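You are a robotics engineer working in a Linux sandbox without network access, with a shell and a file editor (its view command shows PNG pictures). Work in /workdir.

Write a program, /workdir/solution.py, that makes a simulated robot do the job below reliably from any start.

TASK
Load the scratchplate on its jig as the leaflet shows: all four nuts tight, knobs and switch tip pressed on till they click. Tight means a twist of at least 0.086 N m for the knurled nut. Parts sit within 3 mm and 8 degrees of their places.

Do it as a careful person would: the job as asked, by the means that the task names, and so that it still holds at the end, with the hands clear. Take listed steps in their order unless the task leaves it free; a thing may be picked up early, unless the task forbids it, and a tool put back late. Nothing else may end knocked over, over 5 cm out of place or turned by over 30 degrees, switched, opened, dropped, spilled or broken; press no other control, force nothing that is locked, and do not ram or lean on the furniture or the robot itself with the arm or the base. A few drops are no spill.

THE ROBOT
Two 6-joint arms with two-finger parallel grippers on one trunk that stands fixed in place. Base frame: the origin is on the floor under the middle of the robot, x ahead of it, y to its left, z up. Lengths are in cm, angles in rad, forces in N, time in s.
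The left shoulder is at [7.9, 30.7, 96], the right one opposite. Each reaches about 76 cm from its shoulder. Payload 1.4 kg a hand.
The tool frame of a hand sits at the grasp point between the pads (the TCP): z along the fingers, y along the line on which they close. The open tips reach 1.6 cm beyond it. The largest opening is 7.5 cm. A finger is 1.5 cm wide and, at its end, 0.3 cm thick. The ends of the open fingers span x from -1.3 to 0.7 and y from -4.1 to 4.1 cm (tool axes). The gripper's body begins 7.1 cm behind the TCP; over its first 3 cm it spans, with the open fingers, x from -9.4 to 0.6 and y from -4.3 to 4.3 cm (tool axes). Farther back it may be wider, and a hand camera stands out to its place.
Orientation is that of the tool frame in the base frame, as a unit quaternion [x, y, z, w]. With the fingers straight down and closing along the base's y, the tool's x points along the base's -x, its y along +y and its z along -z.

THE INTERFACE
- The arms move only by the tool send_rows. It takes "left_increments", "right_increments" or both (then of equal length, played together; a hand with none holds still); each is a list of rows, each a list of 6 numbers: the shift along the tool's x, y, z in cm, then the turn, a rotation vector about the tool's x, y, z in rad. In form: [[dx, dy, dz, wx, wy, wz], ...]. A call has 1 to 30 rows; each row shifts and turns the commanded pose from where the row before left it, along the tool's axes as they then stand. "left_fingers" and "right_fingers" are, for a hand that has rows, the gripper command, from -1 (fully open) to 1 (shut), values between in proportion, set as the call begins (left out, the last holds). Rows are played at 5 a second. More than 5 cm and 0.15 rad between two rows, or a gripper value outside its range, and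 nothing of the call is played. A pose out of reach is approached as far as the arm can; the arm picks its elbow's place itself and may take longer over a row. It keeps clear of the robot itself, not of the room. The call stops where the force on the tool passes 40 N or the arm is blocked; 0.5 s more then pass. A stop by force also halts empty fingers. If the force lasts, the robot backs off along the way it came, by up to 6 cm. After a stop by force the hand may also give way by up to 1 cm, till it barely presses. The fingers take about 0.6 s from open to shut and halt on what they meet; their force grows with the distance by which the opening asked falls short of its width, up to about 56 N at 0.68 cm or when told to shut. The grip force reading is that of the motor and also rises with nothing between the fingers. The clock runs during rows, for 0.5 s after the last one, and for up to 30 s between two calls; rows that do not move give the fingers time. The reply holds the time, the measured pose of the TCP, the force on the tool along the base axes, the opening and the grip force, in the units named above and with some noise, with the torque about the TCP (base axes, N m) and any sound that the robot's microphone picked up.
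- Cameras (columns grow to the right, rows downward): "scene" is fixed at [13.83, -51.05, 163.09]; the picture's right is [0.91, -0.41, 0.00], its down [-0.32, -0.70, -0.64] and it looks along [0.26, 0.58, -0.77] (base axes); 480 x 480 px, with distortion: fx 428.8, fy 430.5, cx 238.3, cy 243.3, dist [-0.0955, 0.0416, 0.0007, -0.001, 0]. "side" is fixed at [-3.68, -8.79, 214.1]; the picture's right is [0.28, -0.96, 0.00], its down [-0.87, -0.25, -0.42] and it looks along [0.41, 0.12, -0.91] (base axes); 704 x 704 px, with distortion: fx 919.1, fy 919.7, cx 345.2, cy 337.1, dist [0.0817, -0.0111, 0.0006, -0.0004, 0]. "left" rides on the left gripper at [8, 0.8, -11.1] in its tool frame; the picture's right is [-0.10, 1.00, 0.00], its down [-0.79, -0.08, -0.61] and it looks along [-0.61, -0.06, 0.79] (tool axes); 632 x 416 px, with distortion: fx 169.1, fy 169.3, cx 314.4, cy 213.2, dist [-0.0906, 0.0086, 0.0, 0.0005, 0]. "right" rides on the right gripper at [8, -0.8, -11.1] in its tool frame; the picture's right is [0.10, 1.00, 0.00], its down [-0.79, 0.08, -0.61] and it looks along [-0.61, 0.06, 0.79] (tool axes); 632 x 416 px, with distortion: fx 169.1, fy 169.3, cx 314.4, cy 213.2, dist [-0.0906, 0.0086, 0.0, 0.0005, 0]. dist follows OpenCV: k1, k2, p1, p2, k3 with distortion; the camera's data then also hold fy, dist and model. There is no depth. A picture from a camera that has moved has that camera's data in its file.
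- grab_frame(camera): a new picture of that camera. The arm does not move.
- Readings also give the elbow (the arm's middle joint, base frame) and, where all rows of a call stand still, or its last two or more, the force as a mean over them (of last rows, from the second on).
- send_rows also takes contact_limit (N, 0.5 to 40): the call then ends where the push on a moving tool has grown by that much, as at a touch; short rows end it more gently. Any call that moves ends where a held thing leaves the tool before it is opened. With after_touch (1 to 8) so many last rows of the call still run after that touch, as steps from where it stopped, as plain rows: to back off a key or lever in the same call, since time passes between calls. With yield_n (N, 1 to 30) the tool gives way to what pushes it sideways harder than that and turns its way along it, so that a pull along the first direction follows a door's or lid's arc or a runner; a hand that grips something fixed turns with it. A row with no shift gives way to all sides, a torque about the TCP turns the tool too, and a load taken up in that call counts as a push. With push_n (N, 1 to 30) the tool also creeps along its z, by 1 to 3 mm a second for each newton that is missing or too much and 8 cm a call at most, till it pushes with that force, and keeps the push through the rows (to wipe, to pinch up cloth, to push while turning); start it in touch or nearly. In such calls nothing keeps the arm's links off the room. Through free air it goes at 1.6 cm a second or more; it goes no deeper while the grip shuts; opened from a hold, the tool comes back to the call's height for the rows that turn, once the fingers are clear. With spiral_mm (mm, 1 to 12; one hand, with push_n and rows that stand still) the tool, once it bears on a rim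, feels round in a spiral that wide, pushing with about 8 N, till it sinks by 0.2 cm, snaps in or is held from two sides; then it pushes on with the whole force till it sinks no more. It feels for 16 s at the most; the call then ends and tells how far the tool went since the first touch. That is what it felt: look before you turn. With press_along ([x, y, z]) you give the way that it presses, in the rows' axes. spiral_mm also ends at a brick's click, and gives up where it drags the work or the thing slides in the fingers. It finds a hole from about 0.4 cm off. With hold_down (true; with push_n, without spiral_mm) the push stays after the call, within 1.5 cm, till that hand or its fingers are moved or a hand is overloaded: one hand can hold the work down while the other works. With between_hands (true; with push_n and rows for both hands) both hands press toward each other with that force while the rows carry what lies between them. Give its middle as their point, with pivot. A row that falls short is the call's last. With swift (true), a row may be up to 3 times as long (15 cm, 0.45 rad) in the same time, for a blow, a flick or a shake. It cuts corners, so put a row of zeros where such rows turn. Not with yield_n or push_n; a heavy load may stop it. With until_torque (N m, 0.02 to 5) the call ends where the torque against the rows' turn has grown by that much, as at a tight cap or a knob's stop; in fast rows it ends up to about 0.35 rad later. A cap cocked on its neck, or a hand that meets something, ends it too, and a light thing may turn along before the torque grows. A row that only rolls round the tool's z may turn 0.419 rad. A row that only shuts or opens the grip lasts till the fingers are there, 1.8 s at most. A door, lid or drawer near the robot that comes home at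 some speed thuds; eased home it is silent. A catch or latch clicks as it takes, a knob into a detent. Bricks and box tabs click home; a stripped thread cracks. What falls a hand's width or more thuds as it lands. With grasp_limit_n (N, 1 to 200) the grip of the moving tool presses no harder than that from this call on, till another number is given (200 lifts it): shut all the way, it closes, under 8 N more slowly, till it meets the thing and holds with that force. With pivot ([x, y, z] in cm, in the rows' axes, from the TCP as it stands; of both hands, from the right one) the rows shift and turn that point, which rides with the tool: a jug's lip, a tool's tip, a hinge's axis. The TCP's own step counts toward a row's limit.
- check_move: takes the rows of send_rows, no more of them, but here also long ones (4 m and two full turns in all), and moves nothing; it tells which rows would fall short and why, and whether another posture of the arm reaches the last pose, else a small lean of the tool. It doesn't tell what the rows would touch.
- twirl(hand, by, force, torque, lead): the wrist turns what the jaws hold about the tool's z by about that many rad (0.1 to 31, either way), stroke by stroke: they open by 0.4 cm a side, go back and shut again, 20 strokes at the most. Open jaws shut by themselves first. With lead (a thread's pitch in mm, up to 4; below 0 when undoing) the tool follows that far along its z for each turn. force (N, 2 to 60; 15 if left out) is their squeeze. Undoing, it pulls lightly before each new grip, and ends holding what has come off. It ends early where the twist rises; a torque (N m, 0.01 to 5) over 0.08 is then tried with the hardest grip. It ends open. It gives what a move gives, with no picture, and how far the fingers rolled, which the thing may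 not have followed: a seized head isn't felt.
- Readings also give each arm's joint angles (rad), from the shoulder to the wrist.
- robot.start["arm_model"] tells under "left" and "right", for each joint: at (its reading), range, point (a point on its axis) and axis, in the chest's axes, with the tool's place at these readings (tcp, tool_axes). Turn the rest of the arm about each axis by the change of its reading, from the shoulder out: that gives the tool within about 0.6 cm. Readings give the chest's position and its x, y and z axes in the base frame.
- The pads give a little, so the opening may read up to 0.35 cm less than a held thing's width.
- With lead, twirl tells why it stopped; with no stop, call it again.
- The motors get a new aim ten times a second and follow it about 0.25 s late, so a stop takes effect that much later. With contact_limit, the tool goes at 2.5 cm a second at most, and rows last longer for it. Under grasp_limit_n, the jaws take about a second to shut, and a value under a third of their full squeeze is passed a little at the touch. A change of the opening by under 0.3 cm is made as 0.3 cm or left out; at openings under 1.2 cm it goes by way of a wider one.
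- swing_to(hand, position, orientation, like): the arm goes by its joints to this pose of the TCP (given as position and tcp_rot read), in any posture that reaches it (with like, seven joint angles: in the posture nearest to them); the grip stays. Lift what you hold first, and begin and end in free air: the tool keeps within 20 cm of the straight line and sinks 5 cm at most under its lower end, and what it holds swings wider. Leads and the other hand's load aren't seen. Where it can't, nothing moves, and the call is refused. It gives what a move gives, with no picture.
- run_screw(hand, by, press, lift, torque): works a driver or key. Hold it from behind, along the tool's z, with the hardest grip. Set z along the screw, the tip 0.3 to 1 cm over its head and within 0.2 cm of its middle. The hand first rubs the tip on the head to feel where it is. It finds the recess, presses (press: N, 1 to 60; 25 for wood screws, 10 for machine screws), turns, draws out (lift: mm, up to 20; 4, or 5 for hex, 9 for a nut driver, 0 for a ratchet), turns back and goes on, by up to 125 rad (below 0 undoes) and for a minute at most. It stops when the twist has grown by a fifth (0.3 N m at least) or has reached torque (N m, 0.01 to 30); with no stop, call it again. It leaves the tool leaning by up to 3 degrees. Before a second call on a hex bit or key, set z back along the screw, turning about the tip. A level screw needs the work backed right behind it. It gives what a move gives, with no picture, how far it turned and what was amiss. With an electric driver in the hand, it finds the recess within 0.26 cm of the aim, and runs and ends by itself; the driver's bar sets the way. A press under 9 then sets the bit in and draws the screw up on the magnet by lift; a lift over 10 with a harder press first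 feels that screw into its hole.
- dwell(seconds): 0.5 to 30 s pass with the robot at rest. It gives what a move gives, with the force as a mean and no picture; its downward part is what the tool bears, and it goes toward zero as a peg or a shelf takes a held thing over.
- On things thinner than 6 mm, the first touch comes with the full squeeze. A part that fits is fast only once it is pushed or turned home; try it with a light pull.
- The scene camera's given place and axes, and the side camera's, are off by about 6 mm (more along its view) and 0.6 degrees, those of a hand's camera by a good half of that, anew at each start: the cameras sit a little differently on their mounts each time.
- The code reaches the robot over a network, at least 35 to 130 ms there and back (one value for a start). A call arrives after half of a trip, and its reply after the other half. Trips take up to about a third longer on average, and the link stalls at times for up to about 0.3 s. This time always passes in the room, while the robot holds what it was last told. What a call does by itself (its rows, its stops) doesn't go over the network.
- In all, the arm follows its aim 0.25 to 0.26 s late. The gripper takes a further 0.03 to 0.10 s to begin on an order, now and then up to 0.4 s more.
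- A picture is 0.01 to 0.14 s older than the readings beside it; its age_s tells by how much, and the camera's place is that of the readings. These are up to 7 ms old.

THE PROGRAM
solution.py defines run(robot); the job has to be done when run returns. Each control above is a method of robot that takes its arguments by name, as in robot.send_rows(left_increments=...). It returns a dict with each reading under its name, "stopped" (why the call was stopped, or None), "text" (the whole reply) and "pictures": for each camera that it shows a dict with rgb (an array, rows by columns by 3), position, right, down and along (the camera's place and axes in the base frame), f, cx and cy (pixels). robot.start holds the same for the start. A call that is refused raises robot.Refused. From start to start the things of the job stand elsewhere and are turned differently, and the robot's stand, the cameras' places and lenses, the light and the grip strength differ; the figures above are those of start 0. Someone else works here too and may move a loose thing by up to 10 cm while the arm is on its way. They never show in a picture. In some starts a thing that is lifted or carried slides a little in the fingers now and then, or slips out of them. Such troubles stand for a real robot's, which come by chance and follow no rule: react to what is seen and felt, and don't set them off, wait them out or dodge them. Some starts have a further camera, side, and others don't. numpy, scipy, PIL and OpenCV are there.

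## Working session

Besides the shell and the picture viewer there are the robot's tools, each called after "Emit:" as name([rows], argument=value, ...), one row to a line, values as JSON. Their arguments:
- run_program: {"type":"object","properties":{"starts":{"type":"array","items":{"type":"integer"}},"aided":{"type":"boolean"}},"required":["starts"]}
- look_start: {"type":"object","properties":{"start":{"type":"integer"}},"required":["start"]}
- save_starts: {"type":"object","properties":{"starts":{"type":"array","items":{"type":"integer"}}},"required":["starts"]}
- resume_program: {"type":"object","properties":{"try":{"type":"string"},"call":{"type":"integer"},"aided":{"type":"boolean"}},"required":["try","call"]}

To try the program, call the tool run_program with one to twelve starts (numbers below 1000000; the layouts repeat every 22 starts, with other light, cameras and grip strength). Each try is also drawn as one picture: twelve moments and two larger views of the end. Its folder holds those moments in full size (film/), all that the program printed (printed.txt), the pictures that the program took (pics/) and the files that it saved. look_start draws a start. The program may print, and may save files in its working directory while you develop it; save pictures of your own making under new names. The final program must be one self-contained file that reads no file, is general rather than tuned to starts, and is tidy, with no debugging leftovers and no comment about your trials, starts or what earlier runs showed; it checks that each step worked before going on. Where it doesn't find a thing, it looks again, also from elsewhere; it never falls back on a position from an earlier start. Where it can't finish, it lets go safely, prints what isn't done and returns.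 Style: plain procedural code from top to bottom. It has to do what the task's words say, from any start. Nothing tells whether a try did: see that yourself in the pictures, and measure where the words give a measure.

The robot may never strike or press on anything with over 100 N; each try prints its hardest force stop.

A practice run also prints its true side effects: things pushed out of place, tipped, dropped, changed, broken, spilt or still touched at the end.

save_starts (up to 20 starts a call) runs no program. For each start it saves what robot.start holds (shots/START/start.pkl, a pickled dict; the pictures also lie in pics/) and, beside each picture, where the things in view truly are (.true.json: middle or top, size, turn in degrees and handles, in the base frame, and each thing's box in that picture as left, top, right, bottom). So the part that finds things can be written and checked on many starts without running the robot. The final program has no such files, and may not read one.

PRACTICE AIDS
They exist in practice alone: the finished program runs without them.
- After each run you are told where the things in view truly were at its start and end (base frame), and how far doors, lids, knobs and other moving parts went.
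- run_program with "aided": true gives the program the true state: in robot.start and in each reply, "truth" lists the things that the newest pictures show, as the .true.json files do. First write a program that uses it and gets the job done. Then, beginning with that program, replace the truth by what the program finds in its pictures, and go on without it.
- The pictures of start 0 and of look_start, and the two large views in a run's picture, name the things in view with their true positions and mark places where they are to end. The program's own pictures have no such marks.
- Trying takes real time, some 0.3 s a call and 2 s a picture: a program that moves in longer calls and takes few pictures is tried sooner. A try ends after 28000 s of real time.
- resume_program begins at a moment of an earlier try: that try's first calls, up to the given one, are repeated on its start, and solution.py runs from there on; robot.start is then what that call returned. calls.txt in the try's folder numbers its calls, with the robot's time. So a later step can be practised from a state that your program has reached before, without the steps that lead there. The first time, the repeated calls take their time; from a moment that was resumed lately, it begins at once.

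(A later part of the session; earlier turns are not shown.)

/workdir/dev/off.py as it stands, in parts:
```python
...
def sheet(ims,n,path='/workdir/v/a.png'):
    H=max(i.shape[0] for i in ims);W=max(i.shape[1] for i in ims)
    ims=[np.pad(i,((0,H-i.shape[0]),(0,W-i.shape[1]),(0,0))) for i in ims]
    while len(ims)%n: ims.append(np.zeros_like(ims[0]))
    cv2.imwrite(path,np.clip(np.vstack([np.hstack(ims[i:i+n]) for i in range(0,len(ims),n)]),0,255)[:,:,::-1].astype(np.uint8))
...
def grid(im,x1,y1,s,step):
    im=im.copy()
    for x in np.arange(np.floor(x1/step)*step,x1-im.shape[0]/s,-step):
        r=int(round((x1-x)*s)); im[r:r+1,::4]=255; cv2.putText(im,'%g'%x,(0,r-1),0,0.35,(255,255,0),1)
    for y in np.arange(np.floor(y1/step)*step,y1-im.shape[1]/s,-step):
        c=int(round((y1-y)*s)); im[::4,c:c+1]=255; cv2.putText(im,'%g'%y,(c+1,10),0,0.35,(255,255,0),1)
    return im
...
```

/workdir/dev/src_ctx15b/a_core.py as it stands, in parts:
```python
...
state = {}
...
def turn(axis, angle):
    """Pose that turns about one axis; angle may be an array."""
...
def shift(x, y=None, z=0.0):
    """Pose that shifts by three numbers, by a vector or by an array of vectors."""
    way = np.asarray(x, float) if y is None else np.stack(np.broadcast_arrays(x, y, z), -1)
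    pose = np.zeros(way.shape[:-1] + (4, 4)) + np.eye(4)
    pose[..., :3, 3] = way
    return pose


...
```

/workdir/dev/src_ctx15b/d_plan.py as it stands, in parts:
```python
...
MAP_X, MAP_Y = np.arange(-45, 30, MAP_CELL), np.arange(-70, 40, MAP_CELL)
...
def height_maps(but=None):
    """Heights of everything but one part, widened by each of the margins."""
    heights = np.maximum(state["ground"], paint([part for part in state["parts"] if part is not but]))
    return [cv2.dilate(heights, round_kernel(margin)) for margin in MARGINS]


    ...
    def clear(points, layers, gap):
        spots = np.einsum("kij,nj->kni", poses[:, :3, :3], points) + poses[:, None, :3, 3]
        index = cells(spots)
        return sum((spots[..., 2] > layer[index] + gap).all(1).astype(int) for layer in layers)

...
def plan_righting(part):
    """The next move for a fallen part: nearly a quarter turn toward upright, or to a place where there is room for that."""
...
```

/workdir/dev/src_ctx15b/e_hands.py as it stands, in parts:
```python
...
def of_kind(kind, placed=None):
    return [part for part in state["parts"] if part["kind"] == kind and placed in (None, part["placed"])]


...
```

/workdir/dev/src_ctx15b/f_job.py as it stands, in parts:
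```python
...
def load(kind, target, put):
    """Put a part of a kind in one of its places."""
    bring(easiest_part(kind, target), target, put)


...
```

Emit:
run_program(starts=[222,223,224,225,226,227,228,229,230,231,232,239])

```text
start 222: the program ran to its end; ended at 1677 s after 761 calls; force stops 0; side effects: none; picture: runs/043_start222/film.png
truly, at the start (base frame, cm): single-coil pickup middle [51.4, 35.7, 75.0], turned -145.0 degrees; pickup cap middle [44.7, 20.2, 74.9], turned -161.0 degrees; single-coil pickup middle [45.8, 28.2, 75.0], turned -84.0 degrees; pickup cap middle [45.3, 13.1, 74.9], turned -85.0 degrees; single-coil pickup middle [42.4, 38.1, 75.0], turned -134.0 degrees; pickup cap middle [51.6, 6.9, 74.9], turned -98.0 degrees; toggle switch middle [49.7, -5.9, 76.5], turned -130.0 degrees; potentiometer middle [54.1, 13.4, 75.8], turned 34.0 degrees; potentiometer middle [45.8, -20.0, 75.8], turned 76.0 degrees; output jack middle [48.2, -11.6, 75.5], turned 0.0 degrees; tortoiseshell scratchplate middle [65.8, -4.9, 75.3], turned -87.0 degrees; knurled nut middle [44.1, 3.6, 75.5], turned -90.0 degrees; knurled nut middle [44.1, -0.2, 75.5], turned -90.0 degrees; knurled nut middle [44.1, -4.0, 75.5], turned -90.0 degrees; knurled nut middle [44.1, -7.8, 75.5], turned -90.0 degrees; dome knob middle [54.0, -14.8, 74.9], turned 105.0 degrees
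truly, at the end (base frame, cm): single-coil pickup middle [67.2, 19.4, 77.2], turned 90.0 degrees; pickup cap middle [67.2, 19.5, 77.4], turned -90.0 degrees; pickup cap middle [67.2, 25.0, 77.4], turned -90.0 degrees; single-coil pickup middle [67.2, 25.0, 77.2], turned 90.0 degrees; pickup cap middle [67.1, 30.6, 77.4], turned -89.0 degrees; toggle switch middle [59.9, 27.8, 77.5], turned -91.0 degrees; potentiometer middle [59.6, 18.2, 77.9], turned -92.0 degrees; potentiometer middle [59.6, 23.0, 77.9], turned -93.0 degrees; output jack middle [61.1, 13.4, 76.9], turned 89.0 degrees; tortoiseshell scratchplate middle [64.7, 23.3, 77.7], turned -90.0 degrees; knurled nut middle [59.9, 27.8, 78.1], turned -104.0 degrees; knurled nut middle [59.9, 23.0, 78.1], turned -92.0 degrees; knurled nut middle [59.9, 18.2, 78.1], turned -94.0 degrees; knurled nut middle [61.1, 13.4, 78.1], turned -106.0 degrees; dome knob middle [59.9, 18.2, 79.4], turned 106.0 degrees; dome knob middle [59.9, 23.0, 79.4], turned -55.0 degrees
The scratchplate is loaded.

start 223: the program ran to its end; ended at 1578 s after 723 calls; force stops 0; side effects: none; picture: runs/043_start223/film.png
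truly, at the start (base frame, cm): single-coil pickup middle [37.1, 36.4, 75.0], turned -79.0 degrees; pickup cap middle [31.3, 14.0, 74.9], turned 174.0 degrees; single-coil pickup middle [35.6, 31.3, 75.0], turned -87.0 degrees; pickup cap middle [37.3, 14.0, 74.9], turned -90.0 degrees; single-coil pickup middle [39.7, 26.7, 75.0], turned -89.0 degrees; pickup cap middle [34.6, 21.6, 74.9], turned 108.0 degrees; toggle switch middle [44.4, 33.7, 76.5], turned -103.0 degrees; potentiometer middle [41.0, -11.8, 75.8], turned 18.0 degrees; potentiometer middle [39.3, 3.6, 75.8], turned 166.0 degrees; output jack middle [40.9, 9.4, 75.5], turned -63.0 degrees; tortoiseshell scratchplate middle [54.8, -8.8, 75.3], turned -90.0 degrees; knurled nut middle [34.1, 3.6, 75.5], turned -90.0 degrees; knurled nut middle [34.1, -0.2, 75.5], turned -90.0 degrees; knurled nut middle [34.1, -4.0, 75.5], turned -90.0 degrees; knurled nut middle [34.1, -7.8, 75.5], turned -90.0 degrees; dome knob middle [33.1, -18.6, 74.9], turned -99.0 degrees
truly, at the end (base frame, cm): pickup cap middle [57.2, 30.6, 77.4], turned -90.0 degrees; single-coil pickup middle [57.2, 30.6, 77.2], turned -90.0 degrees; pickup cap middle [57.2, 19.4, 77.4], turned -90.0 degrees; single-coil pickup middle [57.2, 25.0, 77.2], turned -90.0 degrees; pickup cap middle [57.2, 25.0, 77.4], turned 90.0 degrees; toggle switch middle [49.9, 27.7, 77.5], turned -90.0 degrees; potentiometer middle [49.6, 18.2, 77.9], turned -92.0 degrees; potentiometer middle [49.5, 23.0, 77.9], turned -90.0 degrees; output jack middle [51.1, 13.5, 76.9], turned -90.0 degrees; tortoiseshell scratchplate middle [54.8, 23.3, 77.7], turned -90.0 degrees; knurled nut middle [51.1, 13.5, 78.1], turned -71.0 degrees; knurled nut middle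 [49.9, 23.0, 78.1], turned -63.0 degrees; knurled nut middle [49.9, 27.7, 78.1], turned -67.0 degrees; knurled nut middle [49.9, 18.1, 78.1], turned -114.0 degrees; dome knob middle [49.9, 23.0, 79.4], turned -95.0 degrees; dome knob middle [49.9, 18.1, 79.4], turned 62.0 degrees
The scratchplate is loaded.

start 224: the program ran to its end; ended at 2122 s after 1002 calls; force stops 0; side effects: none; picture: runs/043_start224/film.png
truly, at the start (base frame, cm): single-coil pickup middle [49.0, 36.3, 75.0], turned 102.0 degrees; pickup cap middle [45.4, 15.6, 74.9], turned 90.0 degrees; single-coil pickup middle [50.5, 28.5, 75.0], turned -90.0 degrees; pickup cap middle [40.2, 3.2, 74.9], turned 174.0 degrees; single-coil pickup middle [50.7, 23.9, 75.0], turned -91.0 degrees; pickup cap middle [52.3, 16.6, 74.9], turned -10.0 degrees; toggle switch middle [43.4, 31.8, 76.5], turned 170.0 degrees; potentiometer middle [45.8, 7.9, 75.8], turned -136.0 degrees; potentiometer middle [49.3, -15.7, 75.8], turned 158.0 degrees; output jack middle [53.9, 5.4, 75.5], turned 175.0 degrees; tortoiseshell scratchplate middle [64.8, -8.7, 75.3], turned -90.0 degrees; knurled nut middle [44.1, 3.6, 75.5], turned -90.0 degrees; knurled nut middle [44.1, -0.2, 75.5], turned -90.0 degrees; knurled nut middle [44.1, -4.0, 75.5], turned -90.0 degrees; knurled nut middle [44.1, -7.8, 75.5], turned -90.0 degrees; dome knob middle [68.1, 8.2, 74.9], turned -78.0 degrees
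truly, at the end (base frame, cm): single-coil pickup middle [67.2, 19.4, 77.2], turned 90.0 degrees; pickup cap middle [67.2, 25.0, 77.4], turned 90.0 degrees; pickup cap middle [67.2, 30.6, 77.4], turned -90.0 degrees; pickup cap middle [67.1, 19.4, 77.4], turned 90.0 degrees; toggle switch middle [59.9, 27.8, 77.5], turned 89.0 degrees; potentiometer middle [59.6, 23.0, 77.9], turned -91.0 degrees; potentiometer middle [59.6, 18.2, 77.9], turned -89.0 degrees; output jack middle [61.1, 13.5, 76.9], turned -92.0 degrees; tortoiseshell scratchplate middle [64.7, 23.2, 77.7], turned -90.0 degrees; knurled nut middle [59.9, 27.8, 78.1], turned -73.0 degrees; knurled nut middle [59.9, 23.0, 78.1], turned -88.0 degrees; knurled nut middle [59.9, 18.2, 78.1], turned -68.0 degrees; knurled nut middle [61.1, 13.5, 78.1], turned -132.0 degrees; dome knob middle [59.9, 18.2, 79.4], turned -75.0 degrees; dome knob middle [59.9, 23.0, 79.4], turned -116.0 degrees; switch tip middle [59.9, 27.8, 79.7], turned 146.0 degrees
The scratchplate is loaded.

start 225: the program ran to its end; ended at 1545 s after 701 calls; force stops 0; side effects: none; picture: runs/043_start225/film.png
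truly, at the start (base frame, cm): single-coil pickup middle [44.3, 34.4, 75.0], turned -160.0 degrees; pickup cap middle [42.6, 19.7, 74.9], turned -69.0 degrees; single-coil pickup middle [38.7, 31.5, 75.0], turned 2.0 degrees; pickup cap middle [43.3, 14.2, 74.9], turned -95.0 degrees; single-coil pickup middle [39.7, 8.7, 75.0], turned 72.0 degrees; pickup cap middle [35.6, 20.8, 74.9], turned -175.0 degrees; toggle switch middle [45.2, 26.1, 76.5], turned 57.0 degrees; potentiometer middle [47.7, -3.0, 75.8], turned 70.0 degrees; potentiometer middle [41.5, -17.2, 75.8], turned 111.0 degrees; output jack middle [60.7, 6.9, 75.5], turned -117.0 degrees; tortoiseshell scratchplate middle [59.8, -8.8, 75.3], turned -90.0 degrees; knurled nut middle [39.1, 3.6, 75.5], turned -90.0 degrees; knurled nut middle [39.1, -0.2, 75.5], turned -90.0 degrees; knurled nut middle [39.1, -4.0, 75.5], turned -90.0 degrees; knurled nut middle [39.1, -7.8, 75.5], turned -90.0 degrees; dome knob middle [47.5, 3.4, 74.9], turned 46.0 degrees
truly, at the end (base frame, cm): single-coil pickup middle [62.2, 19.4, 77.2], turned 90.0 degrees; pickup cap middle [62.2, 19.4, 77.4], turned -91.0 degrees; pickup cap middle [62.2, 25.0, 77.4], turned -91.0 degrees; single-coil pickup middle [62.2, 30.6, 77.2], turned 90.0 degrees; pickup cap middle [62.2, 30.6, 77.4], turned -90.0 degrees; toggle switch middle [54.9, 27.8, 77.5], turned 87.0 degrees; output jack middle [56.1, 13.5, 76.9], turned -93.0 degrees; tortoiseshell scratchplate middle [59.8, 23.3, 77.7], turned -90.0 degrees; knurled nut middle [54.9, 27.8, 78.1], turned -72.0 degrees; knurled nut middle [54.9, 23.0, 78.1], turned -80.0 degrees; knurled nut middle [54.9, 18.2, 78.1], turned -88.0 degrees; knurled nut middle [56.1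, 13.5, 78.1], turned -93.0 degrees; dome knob middle [54.9, 23.0, 79.4], turned 46.0 degrees; dome knob middle [54.9, 18.2, 79.4], turned 109.0 degrees; switch tip middle [54.9, 27.8, 79.7], turned -42.0 degrees; soundboard middle [45.7, -35.9, 75.6], turned -90.0 degrees
The scratchplate is loaded.

start 226: the program ran to its end; ended at 2046 s after 945 calls; force stops 0; side effects: none; picture: runs/043_start226/film.png
truly, at the start (base frame, cm): single-coil pickup middle [43.5, 37.0, 75.0], turned -13.0 degrees; pickup cap middle [49.6, 17.9, 74.9], turned 82.0 degrees; single-coil pickup middle [47.0, 28.4, 75.0], turned -93.0 degrees; pickup cap middle [70.3, 7.6, 74.9], turned 68.0 degrees; single-coil pickup middle [47.9, 22.8, 75.0], turned 94.0 degrees; pickup cap middle [43.3, 10.9, 74.9], turned 127.0 degrees; toggle switch middle [49.7, 34.6, 76.5], turned 90.0 degrees; potentiometer middle [55.2, 7.2, 75.8], turned -30.0 degrees; potentiometer middle [49.1, 1.5, 75.8], turned -13.0 degrees; output jack middle [43.5, -20.7, 75.5], turned -116.0 degrees; tortoiseshell scratchplate middle [64.0, -8.9, 75.3], turned -90.0 degrees; knurled nut middle [44.1, 3.6, 75.5], turned -90.0 degrees; knurled nut middle [44.1, -0.2, 75.5], turned -90.0 degrees; knurled nut middle [44.1, -4.0, 75.5], turned -90.0 degrees; knurled nut middle [44.1, -7.8, 75.5], turned -90.0 degrees; dome knob middle [51.5, -13.0, 74.9], turned -144.0 degrees
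truly, at the end (base frame, cm): single-coil pickup middle [67.2, 30.5, 77.2], turned -90.0 degrees; pickup cap middle [67.2, 24.9, 77.4], turned 90.0 degrees; single-coil pickup middle [67.2, 24.9, 77.2], turned -90.0 degrees; pickup cap middle [67.2, 19.3, 77.4], turned 90.0 degrees; single-coil pickup middle [67.2, 19.3, 77.2], turned 90.0 degrees; pickup cap middle [67.2, 30.5, 77.4], turned 90.0 degrees; toggle switch middle [59.9, 27.8, 77.5], turned 89.0 degrees; potentiometer middle [59.6, 23.0, 77.9], turned -90.0 degrees; potentiometer middle [59.6, 18.2, 77.9], turned -90.0 degrees; output jack middle [61.1, 13.4, 76.9], turned -91.0 degrees; tortoiseshell scratchplate middle [64.8, 23.2, 77.7], turned -90.0 degrees; knurled nut middle [60.0, 23.0, 78.1], turned -66.0 degrees; knurled nut middle [59.9, 27.8, 78.1], turned -94.0 degrees; knurled nut middle [59.9, 18.2, 78.1], turned -73.0 degrees; knurled nut middle [61.1, 13.4, 78.1], turned -88.0 degrees; dome knob middle [60.0, 23.0, 79.4], turned -144.0 degrees
The scratchplate is loaded.

start 227: the program ran to its end; ended at 1424 s after 635 calls; force stops 0; side effects: none; picture: runs/043_start227/film.png
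truly, at the start (base frame, cm): single-coil pickup middle [37.6, 43.2, 75.0], turned 11.0 degrees; pickup cap middle [37.6, 14.8, 74.9], turned -173.0 degrees; single-coil pickup middle [47.2, 39.3, 75.0], turned -7.0 degrees; pickup cap middle [51.7, 11.2, 74.9], turned -87.0 degrees; single-coil pickup middle [42.9, 29.7, 75.0], turned -86.0 degrees; pickup cap middle [45.2, 21.6, 74.9], turned 39.0 degrees; toggle switch middle [45.1, 9.2, 76.5], turned 63.0 degrees; potentiometer middle [47.3, -4.0, 75.8], turned -13.0 degrees; potentiometer middle [35.3, 1.4, 75.8], turned -77.0 degrees; output jack middle [46.8, -13.6, 75.5], turned -75.0 degrees; tortoiseshell scratchplate middle [59.8, -3.8, 75.3], turned -90.0 degrees; knurled nut middle [39.1, 8.6, 75.5], turned -90.0 degrees; knurled nut middle [39.1, 4.8, 75.5], turned -90.0 degrees; knurled nut middle [39.1, 1.0, 75.5], turned -90.0 degrees; knurled nut middle [39.1, -2.8, 75.5], turned -90.0 degrees; dome knob middle [40.3, -16.0, 74.9], turned -98.0 degrees
truly, at the end (base frame, cm): single-coil pickup middle [62.2, 24.4, 77.2], turned -91.0 degrees; pickup cap middle [62.2, 30.0, 77.4], turned -90.0 degrees; single-coil pickup middle [62.2, 35.6, 77.2], turned -90.0 degrees; pickup cap middle [62.3, 35.6, 77.4], turned -90.0 degrees; single-coil pickup middle [62.2, 30.0, 77.2], turned -90.0 degrees; pickup cap middle [62.3, 24.4, 77.4], turned 90.0 degrees; toggle switch middle [54.9, 32.8, 77.5], turned 87.0 degrees; potentiometer middle [54.6, 28.0, 77.9], turned -90.0 degrees; output jack middle [56.1, 18.5, 76.9], turned -93.0 degrees; tortoiseshell scratchplate middle [59.8, 28.3, 77.7], turned -90.0 degrees; knurled nut middle [54.9, 23.2, 78.1], turned -68.0 degrees; knurled nut middle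 [55.0, 28.0, 78.1], turned -56.0 degrees; knurled nut middle [54.9, 32.8, 78.1], turned -126.0 degrees; knurled nut middle [56.1, 18.5, 78.1], turned -73.0 degrees; dome knob middle [54.9, 23.2, 79.4], turned -99.0 degrees; dome knob middle [55.0, 28.0, 79.4], turned 166.0 degrees
The scratchplate is loaded.

start 228: the program ran to its end; ended at 1412 s after 639 calls; force stops 0; side effects: none; picture: runs/043_start228/film.png
truly, at the start (base frame, cm): single-coil pickup middle [38.3, 41.4, 75.0], turned -11.0 degrees; pickup cap middle [25.5, 22.7, 74.9], turned -11.0 degrees; single-coil pickup middle [29.1, 43.4, 75.0], turned 88.0 degrees; pickup cap middle [33.0, 19.4, 74.9], turned -106.0 degrees; single-coil pickup middle [37.3, 27.9, 75.0], turned -3.0 degrees; pickup cap middle [35.0, 14.7, 74.9], turned -83.0 degrees; toggle switch middle [30.6, 25.3, 76.5], turned -31.0 degrees; potentiometer middle [23.8, 32.1, 75.8], turned 3.0 degrees; potentiometer middle [37.8, 8.5, 75.8], turned -67.0 degrees; output jack middle [35.9, 3.5, 75.5], turned 72.0 degrees; tortoiseshell scratchplate middle [52.1, -2.6, 75.3], turned -97.0 degrees; knurled nut middle [29.1, 8.6, 75.5], turned -90.0 degrees; knurled nut middle [29.1, 4.8, 75.5], turned -90.0 degrees; knurled nut middle [29.1, 1.0, 75.5], turned -90.0 degrees; knurled nut middle [29.1, -2.8, 75.5], turned -90.0 degrees; dome knob middle [24.7, -4.7, 74.9], turned -170.0 degrees
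truly, at the end (base frame, cm): single-coil pickup middle [52.2, 30.0, 77.2], turned -90.0 degrees; pickup cap middle [52.3, 24.4, 77.4], turned -90.0 degrees; single-coil pickup middle [52.2, 24.4, 77.2], turned -90.0 degrees; pickup cap middle [52.2, 30.0, 77.4], turned -90.0 degrees; single-coil pickup middle [52.2, 35.6, 77.2], turned -90.0 degrees; pickup cap middle [52.2, 35.6, 77.4], turned -90.0 degrees; toggle switch middle [44.9, 32.8, 77.5], turned -92.0 degrees; potentiometer middle [44.5, 23.2, 77.9], turned -91.0 degrees; potentiometer middle [44.5, 28.0, 77.9], turned -91.0 degrees; output jack middle [46.1, 18.5, 76.9], turned 90.0 degrees; tortoiseshell scratchplate middle [49.8, 28.2, 77.7], turned -90.0 degrees; knurled nut middle [44.9, 32.8, 78.1], turned -165.0 degrees; knurled nut middle [44.9, 28.0, 78.1], turned -143.0 degrees; knurled nut middle [46.1, 18.5, 78.1], turned 27.0 degrees; knurled nut middle [44.9, 23.2, 78.1], turned 37.0 degrees; dome knob middle [44.9, 23.2, 79.4], turned -49.0 degrees
The scratchplate is loaded.

start 229: the program ran to its end; ended at 1933 s after 864 calls; force stops 0; side effects: none; picture: runs/043_start229/film.png
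truly, at the start (base frame, cm): single-coil pickup middle [43.8, 43.7, 75.0], turned -165.0 degrees; pickup cap middle [57.3, 43.2, 74.9], turned 115.0 degrees; single-coil pickup middle [40.4, 10.1, 75.0], turned 2.0 degrees; pickup cap middle [45.1, 21.5, 74.9], turned -68.0 degrees; single-coil pickup middle [51.4, 28.2, 75.0], turned -89.0 degrees; pickup cap middle [49.1, 15.9, 74.9], turned -76.0 degrees; toggle switch middle [51.5, 36.0, 76.5], turned 19.0 degrees; potentiometer middle [53.3, 23.0, 75.8], turned -61.0 degrees; potentiometer middle [66.4, 12.4, 75.8], turned 77.0 degrees; output jack middle [47.7, -15.8, 75.5], turned -3.0 degrees; tortoiseshell scratchplate middle [64.8, -3.8, 75.3], turned -90.0 degrees; knurled nut middle [44.1, 8.6, 75.5], turned -90.0 degrees; knurled nut middle [44.1, 4.8, 75.5], turned -90.0 degrees; knurled nut middle [44.1, 1.0, 75.5], turned -90.0 degrees; knurled nut middle [44.1, -2.8, 75.5], turned -90.0 degrees; dome knob middle [50.0, 8.8, 74.9], turned 61.0 degrees
truly, at the end (base frame, cm): single-coil pickup middle [67.2, 24.3, 77.2], turned 90.0 degrees; pickup cap middle [67.2, 24.3, 77.4], turned 89.0 degrees; single-coil pickup middle [67.2, 35.5, 77.2], turned 90.0 degrees; pickup cap middle [67.2, 29.9, 77.4], turned -90.0 degrees; single-coil pickup middle [67.2, 29.9, 77.2], turned -90.0 degrees; pickup cap middle [67.2, 35.5, 77.4], turned -90.0 degrees; toggle switch middle [59.9, 32.8, 77.5], turned -93.0 degrees; potentiometer middle [59.5, 28.0, 77.9], turned -91.0 degrees; potentiometer middle [59.6, 23.2, 77.9], turned -90.0 degrees; output jack middle [61.1, 18.5, 76.9], turned 89.0 degrees; tortoiseshell scratchplate middle [64.8, 28.2, 77.7], turned -90.0 degrees; knurled nut middle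 [59.9, 32.8, 78.1], turned -138.0 degrees; knurled nut middle [59.9, 28.0, 78.1], turned -108.0 degrees; knurled nut middle [59.9, 23.2, 78.1], turned -88.0 degrees; knurled nut middle [61.1, 18.5, 78.1], turned -85.0 degrees; dome knob middle [59.9, 28.0, 79.4], turned 61.0 degrees
The scratchplate is loaded.

start 230: the program ran to its end; ended at 1680 s after 751 calls; force stops 0; side effects: none; picture: runs/043_start230/film.png
truly, at the start (base frame, cm): single-coil pickup middle [36.1, 40.2, 75.0], turned -90.0 degrees; pickup cap middle [35.7, 34.2, 74.9], turned -128.0 degrees; single-coil pickup middle [37.6, 16.8, 75.0], turned -94.0 degrees; pickup cap middle [42.0, 45.1, 74.9], turned 109.0 degrees; single-coil pickup middle [37.1, 25.8, 75.0], turned -113.0 degrees; pickup cap middle [36.5, -13.9, 74.9], turned 180.0 degrees; toggle switch middle [47.8, 12.3, 76.5], turned -2.0 degrees; potentiometer middle [41.3, 10.8, 75.8], turned -159.0 degrees; potentiometer middle [57.4, 12.2, 75.8], turned 50.0 degrees; output jack middle [37.7, 0.9, 75.5], turned 163.0 degrees; tortoiseshell scratchplate middle [54.8, -3.8, 75.3], turned -90.0 degrees; knurled nut middle [34.1, 8.6, 75.5], turned -90.0 degrees; knurled nut middle [34.1, 4.8, 75.5], turned -90.0 degrees; knurled nut middle [34.1, 1.0, 75.5], turned -90.0 degrees; knurled nut middle [34.1, -2.8, 75.5], turned -90.0 degrees; dome knob middle [30.2, -10.8, 74.9], turned 84.0 degrees
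truly, at the end (base frame, cm): single-coil pickup middle [57.2, 24.4, 77.2], turned -90.0 degrees; pickup cap middle [57.1, 35.6, 77.4], turned -89.0 degrees; single-coil pickup middle [57.2, 35.6, 77.2], turned -90.0 degrees; pickup cap middle [57.2, 24.4, 77.4], turned 90.0 degrees; single-coil pickup middle [57.2, 30.0, 77.2], turned -90.0 degrees; pickup cap middle [57.2, 30.0, 77.4], turned -90.0 degrees; toggle switch middle [49.9, 32.8, 77.5], turned -89.0 degrees; potentiometer middle [49.6, 28.0, 77.9], turned -91.0 degrees; potentiometer middle [49.6, 23.2, 77.9], turned -93.0 degrees; output jack middle [51.1, 18.5, 76.9], turned 87.0 degrees; tortoiseshell scratchplate middle [54.7, 28.3, 77.7], turned -89.0 degrees; knurled nut middle [49.9, 28.0, 78.1], turned -101.0 degrees; knurled nut middle [51.1, 18.5, 78.1], turned -83.0 degrees; knurled nut middle [49.9, 23.1, 78.1], turned -85.0 degrees; knurled nut middle [49.9, 32.8, 78.1], turned -69.0 degrees; dome knob middle [49.9, 23.1, 79.4], turned 87.0 degrees
The scratchplate is loaded.

start 231: the program ran to its end; ended at 1925 s after 895 calls; force stops 0; side effects: none; picture: runs/043_start231/film.png
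truly, at the start (base frame, cm): single-coil pickup middle [48.4, 36.8, 75.0], turned -59.0 degrees; pickup cap middle [48.1, 7.0, 74.9], turned 1.0 degrees; single-coil pickup middle [49.1, 29.7, 75.0], turned -89.0 degrees; pickup cap middle [50.1, 15.9, 74.9], turned 87.0 degrees; single-coil pickup middle [48.8, 24.5, 75.0], turned -92.0 degrees; pickup cap middle [54.7, -12.1, 74.9], turned 58.0 degrees; toggle switch middle [39.9, 23.7, 76.5], turned 29.0 degrees; potentiometer middle [41.8, 17.2, 75.8], turned -13.0 degrees; potentiometer middle [51.6, -19.0, 75.8], turned 143.0 degrees; output jack middle [53.5, 4.3, 75.5], turned 115.0 degrees; tortoiseshell scratchplate middle [69.2, -8.7, 75.3], turned -89.0 degrees; knurled nut middle [44.1, 3.6, 75.5], turned -90.0 degrees; knurled nut middle [44.1, -0.2, 75.5], turned -90.0 degrees; knurled nut middle [44.1, -4.0, 75.5], turned -90.0 degrees; knurled nut middle [44.1, -7.8, 75.5], turned -90.0 degrees; dome knob middle [42.8, -17.0, 74.9], turned -9.0 degrees
truly, at the end (base frame, cm): single-coil pickup middle [67.2, 19.3, 77.2], turned -90.0 degrees; pickup cap middle [67.1, 24.9, 77.4], turned 90.0 degrees; single-coil pickup middle [67.2, 30.5, 77.2], turned -90.0 degrees; pickup cap middle [67.2, 30.5, 77.4], turned 90.0 degrees; single-coil pickup middle [67.2, 24.9, 77.2], turned -90.0 degrees; pickup cap middle [67.1, 19.3, 77.4], turned 90.0 degrees; toggle switch middle [60.0, 27.8, 77.5], turned 90.0 degrees; potentiometer middle [59.6, 23.0, 77.9], turned -93.0 degrees; potentiometer middle [59.6, 18.2, 77.9], turned -92.0 degrees; output jack middle [61.1, 13.5, 76.9], turned 88.0 degrees; tortoiseshell scratchplate middle [64.8, 23.2, 77.7], turned -90.0 degrees; knurled nut middle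 [60.0, 27.8, 78.1], turned -81.0 degrees; knurled nut middle [59.9, 23.0, 78.1], turned -168.0 degrees; knurled nut middle [59.9, 18.2, 78.1], turned -73.0 degrees; knurled nut middle [61.1, 13.5, 78.1], turned -104.0 degrees; dome knob middle [59.9, 18.2, 79.4], turned 35.0 degrees
The scratchplate is loaded.

start 232: the program ran to its end; ended at 1937 s after 891 calls; force stops 0; side effects: none; picture: runs/043_start232/film.png
truly, at the start (base frame, cm): single-coil pickup middle [47.1, 41.6, 75.0], turned -130.0 degrees; pickup cap middle [46.4, 26.3, 74.9], turned 111.0 degrees; single-coil pickup middle [46.2, 33.4, 75.0], turned -92.0 degrees; pickup cap middle [44.2, 19.5, 74.9], turned -66.0 degrees; single-coil pickup middle [53.6, 2.9, 75.0], turned 7.0 degrees; pickup cap middle [48.8, 11.2, 74.9], turned 177.0 degrees; toggle switch middle [53.8, -13.8, 76.5], turned -9.0 degrees; potentiometer middle [53.6, 27.1, 75.8], turned -162.0 degrees; potentiometer middle [49.0, -5.3, 75.8], turned 177.0 degrees; output jack middle [41.5, 12.8, 75.5], turned -76.0 degrees; tortoiseshell scratchplate middle [66.3, -2.5, 75.3], turned -94.0 degrees; knurled nut middle [44.1, 8.6, 75.5], turned -90.0 degrees; knurled nut middle [44.1, 4.8, 75.5], turned -90.0 degrees; knurled nut middle [44.1, 1.0, 75.5], turned -90.0 degrees; knurled nut middle [44.1, -2.8, 75.5], turned -90.0 degrees; dome knob middle [53.9, -6.7, 74.9], turned 101.0 degrees
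truly, at the end (base frame, cm): pickup cap middle [67.2, 24.3, 77.4], turned 90.0 degrees; single-coil pickup middle [67.2, 30.0, 77.2], turned -90.0 degrees; pickup cap middle [67.2, 29.9, 77.4], turned -90.0 degrees; single-coil pickup middle [67.2, 35.6, 77.2], turned 90.0 degrees; pickup cap middle [67.2, 35.5, 77.4], turned -90.0 degrees; toggle switch middle [59.9, 32.8, 77.5], turned 90.0 degrees; potentiometer middle [59.6, 23.2, 77.9], turned -93.0 degrees; potentiometer middle [59.6, 28.0, 77.9], turned -92.0 degrees; output jack middle [61.1, 18.5, 76.9], turned -92.0 degrees; tortoiseshell scratchplate middle [64.7, 28.2, 77.7], turned -90.0 degrees; knurled nut middle [59.9, 32.8, 78.1], turned -169.0 degrees; knurled nut middle [59.9, 28.0, 78.1], turned -116.0 degrees; knurled nut middle [59.9, 23.2, 78.1], turned -133.0 degrees; knurled nut middle [61.1, 18.5, 78.1], turned 20.0 degrees; dome knob middle [59.9, 28.0, 79.4], turned 102.0 degrees; dome knob middle [59.9, 23.2, 79.4], turned -141.0 degrees
The scratchplate is loaded.

start 239: the program ran to its end; ended at 2373 s after 1058 calls; force stops 0; side effects: none; picture: runs/043_start239/film.png
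truly, at the start (base frame, cm): single-coil pickup middle [42.3, 30.8, 75.0], turned 71.0 degrees; pickup cap middle [44.1, 19.7, 74.9], turned -82.0 degrees; single-coil pickup middle [44.9, 38.1, 75.0], turned 96.0 degrees; pickup cap middle [44.1, 14.2, 74.9], turned -90.0 degrees; single-coil pickup middle [40.8, 24.1, 75.0], turned -90.0 degrees; pickup cap middle [40.3, 9.4, 74.9], turned -114.0 degrees; toggle switch middle [54.3, 8.6, 76.5], turned 103.0 degrees; potentiometer middle [35.4, 17.7, 75.8], turned 154.0 degrees; potentiometer middle [45.8, -16.5, 75.8], turned -32.0 degrees; output jack middle [35.6, 2.0, 75.5], turned -174.0 degrees; tortoiseshell scratchplate middle [59.8, -8.7, 75.3], turned -90.0 degrees; knurled nut middle [39.1, 3.6, 75.5], turned -90.0 degrees; knurled nut middle [39.1, -0.2, 75.5], turned -90.0 degrees; knurled nut middle [39.1, -4.0, 75.5], turned -90.0 degrees; knurled nut middle [39.1, -7.8, 75.5], turned -90.0 degrees; dome knob middle [36.7, -19.1, 74.9], turned 160.0 degrees
truly, at the end (base frame, cm): pickup cap middle [62.3, 30.5, 77.4], turned -90.0 degrees; pickup cap middle [62.2, 24.9, 77.4], turned -91.0 degrees; single-coil pickup middle [62.2, 25.0, 77.2], turned -90.0 degrees; pickup cap middle [62.2, 19.3, 77.4], turned -90.0 degrees; toggle switch middle [54.9, 27.8, 77.5], turned -93.0 degrees; potentiometer middle [54.5, 23.0, 77.9], turned -92.0 degrees; potentiometer middle [54.5, 18.2, 77.9], turned -90.0 degrees; output jack middle [56.1, 13.5, 76.9], turned -91.0 degrees; tortoiseshell scratchplate middle [59.8, 23.2, 77.7], turned -90.0 degrees; knurled nut middle [54.9, 27.8, 78.1], turned 176.0 degrees; knurled nut middle [54.9, 18.2, 78.1], turned -86.0 degrees; knurled nut middle [56.1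, 13.5, 78.1], turned -80.0 degrees; knurled nut middle [54.9, 23.0, 78.1], turned -84.0 degrees; dome knob middle [36.7, -19.1, 74.9], turned 160.0 degrees; dome knob middle [43.9, -0.7, 74.9], turned 24.0 degrees; switch tip middle [65.6, 5.0, 74.4], turned -75.0 degrees
                                                                                    ^^^^^^^^^^^^^^^^^^^^^^^^^^^^^^^^^^^^
RuntimeError: dev time limit
```

```bash
cd /workdir; grep -n "fetch" runs/043_start239/out.txt | cut -c1-200; awk '/CK nut/{n++} n>=4' runs/043_start239/out.txt | cut -c1-200 | head -120
```

```text
1:[112 179s] fetch [ 13.532 -13.546   0.42 ] [ 1.    -0.022 -0.   ] [ 11.468 -14.537   0.278  -0.246  -0.056   0.445]
13:[167 305s] fetched [ 10.178 -16.538   0.42 ] [-0.999  0.053  0.   ]
14:[197 344s] fetch [ 10.164 -16.519   0.42 ] [-0.998  0.058  0.   ] [  8.674 -16.506   0.05   -0.      0.     -0.009]
25:[231 419s] fetched [  5.771 -16.594   0.42 ] [ 0.983  0.183 -0.   ]
[797 1751s] CK nut [0. 0. 0. 0. 0. 0.]
[807 1766s] plan tip left None -17.824
[810 1784s] stroke tip left [ 0.017  0.8   -0.   ] [-7.932 -1.044  0.   ] None
[811 1784s]   tip 0.0 [ 0.    -0.128 -0.271 -0.087 -0.    -0.   ]
[814 1795s]   stroked [ 0.151 -0.101  0.396]
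[822 1806s]   now [  5.778 -16.543   0.42 ] [ 0.983  0.185 -0.   ] None
[831 1819s] plan tip left None -17.824
[832 1833s] stroke tip left [ 0.017  0.8   -0.   ] [-7.932 -1.044  0.   ] None
[833 1833s]   tip 0.0 [ 0.     0.002 -0.415 -0.138 -0.    -0.   ]
[838 1848s]   stroked [ 0.136 -0.139  0.392]
[846 1858s]   now [  6.156 -17.957   0.42 ] [ 0.983  0.183 -0.   ] None
[855 1871s] plan tip left None -22.234
[856 1888s] stroke tip left [-0.   0.9  0. ] [-7.932 -1.044  0.   ] None
[857 1888s]   tip 0.0 [ 0.     0.041 -0.601 -0.037 -0.    -0.   ]
[867 1903s] plan tip left None -23.001
[868 1919s] stroke tip left [-0.001  0.9    0.   ] [-7.932 -1.044  0.   ] None
[869 1919s]   tip 0.0 [ 0.    -0.056 -0.367  0.044 -0.    -0.   ]
[873 1932s]   stroked [ 0.154 -0.133  0.337]
[880 1942s]   now [  6.211 -17.955   0.42 ] [ 0.983  0.182 -0.   ] None
[889 1956s] plan tip left None -22.451
[890 1972s] stroke tip left [-0.   0.9 -0. ] [-7.932 -1.044  0.   ] None
[891 1972s]   tip 0.0 [ 0.     0.216 -0.72  -0.    -0.    -0.   ]
[901 1986s] plan tip left None -22.451
[903 2005s] stroke tip left [-0.   0.9 -0. ] [-7.932 -1.044  0.   ] None
[904 2005s]   tip 0.0 [ 0.     0.035 -0.421 -0.037 -0.    -0.   ]
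[907 2016s]   stroked [ 0.183 -0.126  0.305]
[914 2026s]   now [  6.263 -17.939   0.42 ] [ 0.983  0.186 -0.   ] None
[923 2040s] plan tip left None -22.451
[924 2057s] stroke tip left [-0.   0.9 -0. ] [-7.932 -1.044  0.   ] None
[925 2057s]   tip 0.0 [ 0.     0.091 -0.47   0.044 -0.    -0.   ]
[930 2072s]   stroked [ 0.102 -0.22   0.369]
[937 2082s]   now [  6.302 -17.983   0.42 ] [ 0.981  0.195 -0.   ] None
[946 2095s] plan tip left None -22.667
[947 2110s] stroke tip left [0.  0.9 0. ] [-7.932 -1.044  0.   ] None
[948 2110s]   tip 0.0 [ 0.     0.091 -0.506  0.077 -0.    -0.   ]
[958 2124s] plan tip left None -23.195
[959 2140s] stroke tip left [ 0.   0.9 -0. ] [-8.  0.  0.] None
[960 2140s]   tip 0.0 [ 0.     0.079 -0.348  0.04  -0.    -0.   ]
[964 2153s]   stroked [ 0.14  -0.184  0.362]
[972 2163s]   now [  6.332 -17.971   0.42 ] [ 0.992  0.129 -0.   ] None
[981 2176s] plan tip left None -19.98
[982 2194s] stroke tip left [-2.1 -0.   0.7] [-8.  0.  0.] None
[983 2194s]   tip 0.0 [ 0.    -0.061 -0.113 -0.152 -0.    -0.   ]
[987 2207s]   stroked [ 0.331 -0.244  0.495]
[996 2223s]   now [  5.977 -18.096   0.42 ] [ 0.981  0.193 -0.   ] None
[1005 2236s] plan tip left None -23.464
[1008 2255s] stroke tip left [-0.004  0.9   -0.   ] [-8.  0.  0.] None
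[1009 2255s]   tip 0.0 [ 0.    -0.099 -0.56  -0.033 -0.    -0.   ]
[1019 2269s] plan tip left None -19.093
[1020 2285s] stroke tip left [-0.003  0.9   -0.   ] [-8.  0.  0.] None
[1021 2285s]   tip 0.0 [ 0.    -0.058 -0.521 -0.071 -0.     0.   ]
[1031 2300s] plan tip left None -23.254
[1032 2315s] stroke tip left [-0.003  0.9    0.   ] [-8.  0.  0.] None
[1033 2315s]   tip 0.0 [ 0.     0.059 -0.44   0.06  -0.     0.   ]
[1038 2330s]   stroked [ 0.293 -0.182  0.374]
[1045 2339s]   now [  5.973 -18.096   0.42 ] [ 0.983  0.184 -0.   ] None
[1054 2352s] plan tip left None -23.241
[1055 2368s] stroke tip left [-0.004  0.9    0.   ] [-8.  0.  0.] None
[1056 2368s]   tip 0.0 [ 0.     0.099 -0.58   0.123 -0.    -0.   ]
[1058 2370s] Traceback (most recent call last):
  File "solution.py", line 2878, in run
    try: main(_Spy(robot))
         ~~~~^^^^^^^^^^^^^
  File "solution.py", line 2838, in run
    load(*step)
    ~~~~^^^^^^^
  File "solution.py", line 2472, in load
    bring(easiest_part(kind, target), target, put)
    ~~~~~^^^^^^^^^^^^^^^^^^^^^^^^^^^^^^^^^^^^^^^^^
  File "solution.py", line 2353, in bring
    made_out = part["kind"] != "tip" or part["views"] or inspect_tip(part)
                                                         ~~~~~~~~~~~^^^^^^
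  File "solution.py", line 2099, in inspect_tip
    views += view_from(hand, pose)
             ~~~~~~~~~^^^^^^^^^^^^
  File "solution.py", line 1975, in view_from
    travel(hand, pose, opening, settled=False)
    ~~~~~~^^^^^^^^^^^^^^^^^^^^^^^^^^^^^^^^^^^^
  File "solution.py", line 1579, in travel
    if settle(hand, *poses, within=0.15, **options) if settled else move(hand, *poses, **options):
                                                                    ~~~~^^^^^^^^^^^^^^^^^^^^^^^^^
  File "solution.py", line 303, in move
    return play(hand, [arm["command"]] * wait + reads + reads[-1:] * rest, **options)
  File "solution.py", line 243, in play
    state["reply"] = state["robot"].send_rows(**{hand + "_increments": rows}, **options)
                     ~~~~~~~~~~~~~~~~~~~~~~~~^^^^^^^^^^^^^^^^^^^^^^^^^^^^^^^^^^^^^^^^^^^
  File "solution.py", line 2858, in g
    if x.get('time_s',0)>LIMIT[0] or x.get('time_s',0)>state.get('ck_t',0)+LIMIT[1]: raise RuntimeError('dev time limit')
                                                                                     ^^^^^^^^^^^^^^^^^^^^^^^^^^^^^^^^^^^^
RuntimeError: dev time limit

[1058 2370s] real 3301.446 cpu 297.317 rss 322
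```

```bash
cd /workdir; cat > dev/w70.py <<'E'
exec(open('dev/off.py').read())
ims=[]
for ck in ('runs/043_start239/ck797.pkl','runs/042_start41/ck148.pkl'):
    state.clear();state.update(pickle.load(open(ck,'rb')))
    tip=of_kind('tip')[0]
    print(ck,tip['pose'][:3,3],tip['pose'][:3,2],plan_righting(tip)['merit'])
    flip=dict(tip,pose=tip['pose']@shift(0,0,1.56)@turn(0,np.pi));state['parts']=[p for p in state['parts'] if p is not tip]+[flip]
    print(' flipped',plan_righting(flip)['merit'])
    m=height_maps()[0]
    im=np.clip(m*50,0,255).astype(np.uint8)[::-1,::-1]
    im=np.dstack([im,np.maximum(im,state['bare'][::-1,::-1]*40),im]).astype('u1')
    ims.append(grid(im,MAP_X[-1],MAP_Y[-1],10,5)[80:620,150:900])
sheet(ims,2)
E
python3 dev/w70.py; head -30 runs/043_start239/out.txt | cut -c1-160
```

```text
runs/043_start239/ck797.pkl [  5.009 -16.736   0.42 ] [ 0.983  0.183 -0.   ] -2.742162389944987
 flipped -1.2486043431041949
runs/042_start41/ck148.pkl [  4.959 -16.537   0.42 ] [ 1.     0.021 -0.   ] -2.8551409271577834
 flipped -0.35000000000000064
[112 179s] fetch [ 13.532 -13.546   0.42 ] [ 1.    -0.022 -0.   ] [ 11.468 -14.537   0.278  -0.246  -0.056   0.445]
[112 179s] plan cap left True -3.789
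[113 212s] pick cap left [ 0.005  0.85  -0.   ]
[114 212s]   fit 0.613 0.751 [ 0.097  0.003  0.    -0.    -0.    -0.002] (221, 296)
[116 218s]   lag [-0.029  0.141  0.065  0.001 -0.001 -0.001] width 1.79 1.84 18.6 None
[117 218s]   held [-0.011  0.014 -0.139  0.008 -0.006  0.005] (88, 215)
[120 228s]   slid? 0.6321086 0.6321086 0.0 0.98 0.98 [-0.  0. -0.] [ 11.519 -14.513   2.32 ] None
[123 232s]   align [ 0.011 -0.109  0.047 -0.001  0.002  0.003] (218, 266)
[126 236s]   align [-0.015 -0.117  0.125 -0.     0.002 -0.002] (222, 267)
[129 240s]   align [ 0.022 -0.086  0.019 -0.002  0.002 -0.   ] (213, 264)
[131 244s]   rake down [ 0.071 -0.029 -0.015 -0.003 -0.005  0.001] (122, 258) None
[136 260s]   slid? 0.94533765 0.94533765 0.0 1.483 1.483 [ 0.  0. -0.] [-15.096  -9.122   0.618] None
[167 305s] fetched [ 10.178 -16.538   0.42 ] [-0.999  0.053  0.   ]
[197 344s] fetch [ 10.164 -16.519   0.42 ] [-0.998  0.058  0.   ] [  8.674 -16.506   0.05   -0.      0.     -0.009]
[197 344s] plan cap left True -1.536
[198 354s] pick cap left [ 0.003  0.85  -0.   ]
[199 354s]   fit 0.581 0.715 [ 0.118  0.036  0.    -0.    -0.     0.008] (235, 310)
[201 358s]   lag [ 0.002 -0.007 -0.053 -0.001 -0.001 -0.001] width 1.79 1.84 19.3 None
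[202 358s]   held [ 0.025  0.012 -0.022  0.007 -0.009  0.008] (74, 207)
[207 372s]   slid? 0.56267005 0.56267005 0.0 0.873 0.91 [0.   0.6  0.09] [  8.824 -16.48    2.359] None
[210 376s]   align [-0.102 -0.075 -0.183  0.003  0.002 -0.003] (35, 53)
[213 380s]   align [-0.044  0.017 -0.064  0.001  0.003  0.001] (38, 55)
[215 383s]   rake down [ 0.033  0.028  0.02  -0.003 -0.001 -0.001] (28, 54) None
[221 401s]   slid? 0.9273952 0.9273952 0.0 1.422 1.422 [ 0.  0. -0.] [-15.017  -9.036   0.669] None
[231 419s] fetched [  5.771 -16.594   0.42 ] [ 0.983  0.183 -0.   ]
[231 419s] plan pickup left True -0.28
[232 430s] pick pickup left [-0.329  0.5   -0.   ]
[233 430s]   fit 0.707 0.385 [-0.116 -0.027 -0.    -0.    -0.    -0.003] (139, 147)
[235 435s]   lag [ 0.051 -0.051 -0.005  0.004 -0.002 -0.   ] width 1.38 1.39 27.2 None
[236 435s]   held [-0.022  0.017  0.056 -0.003 -0.001 -0.01 ] (93, 102)
```

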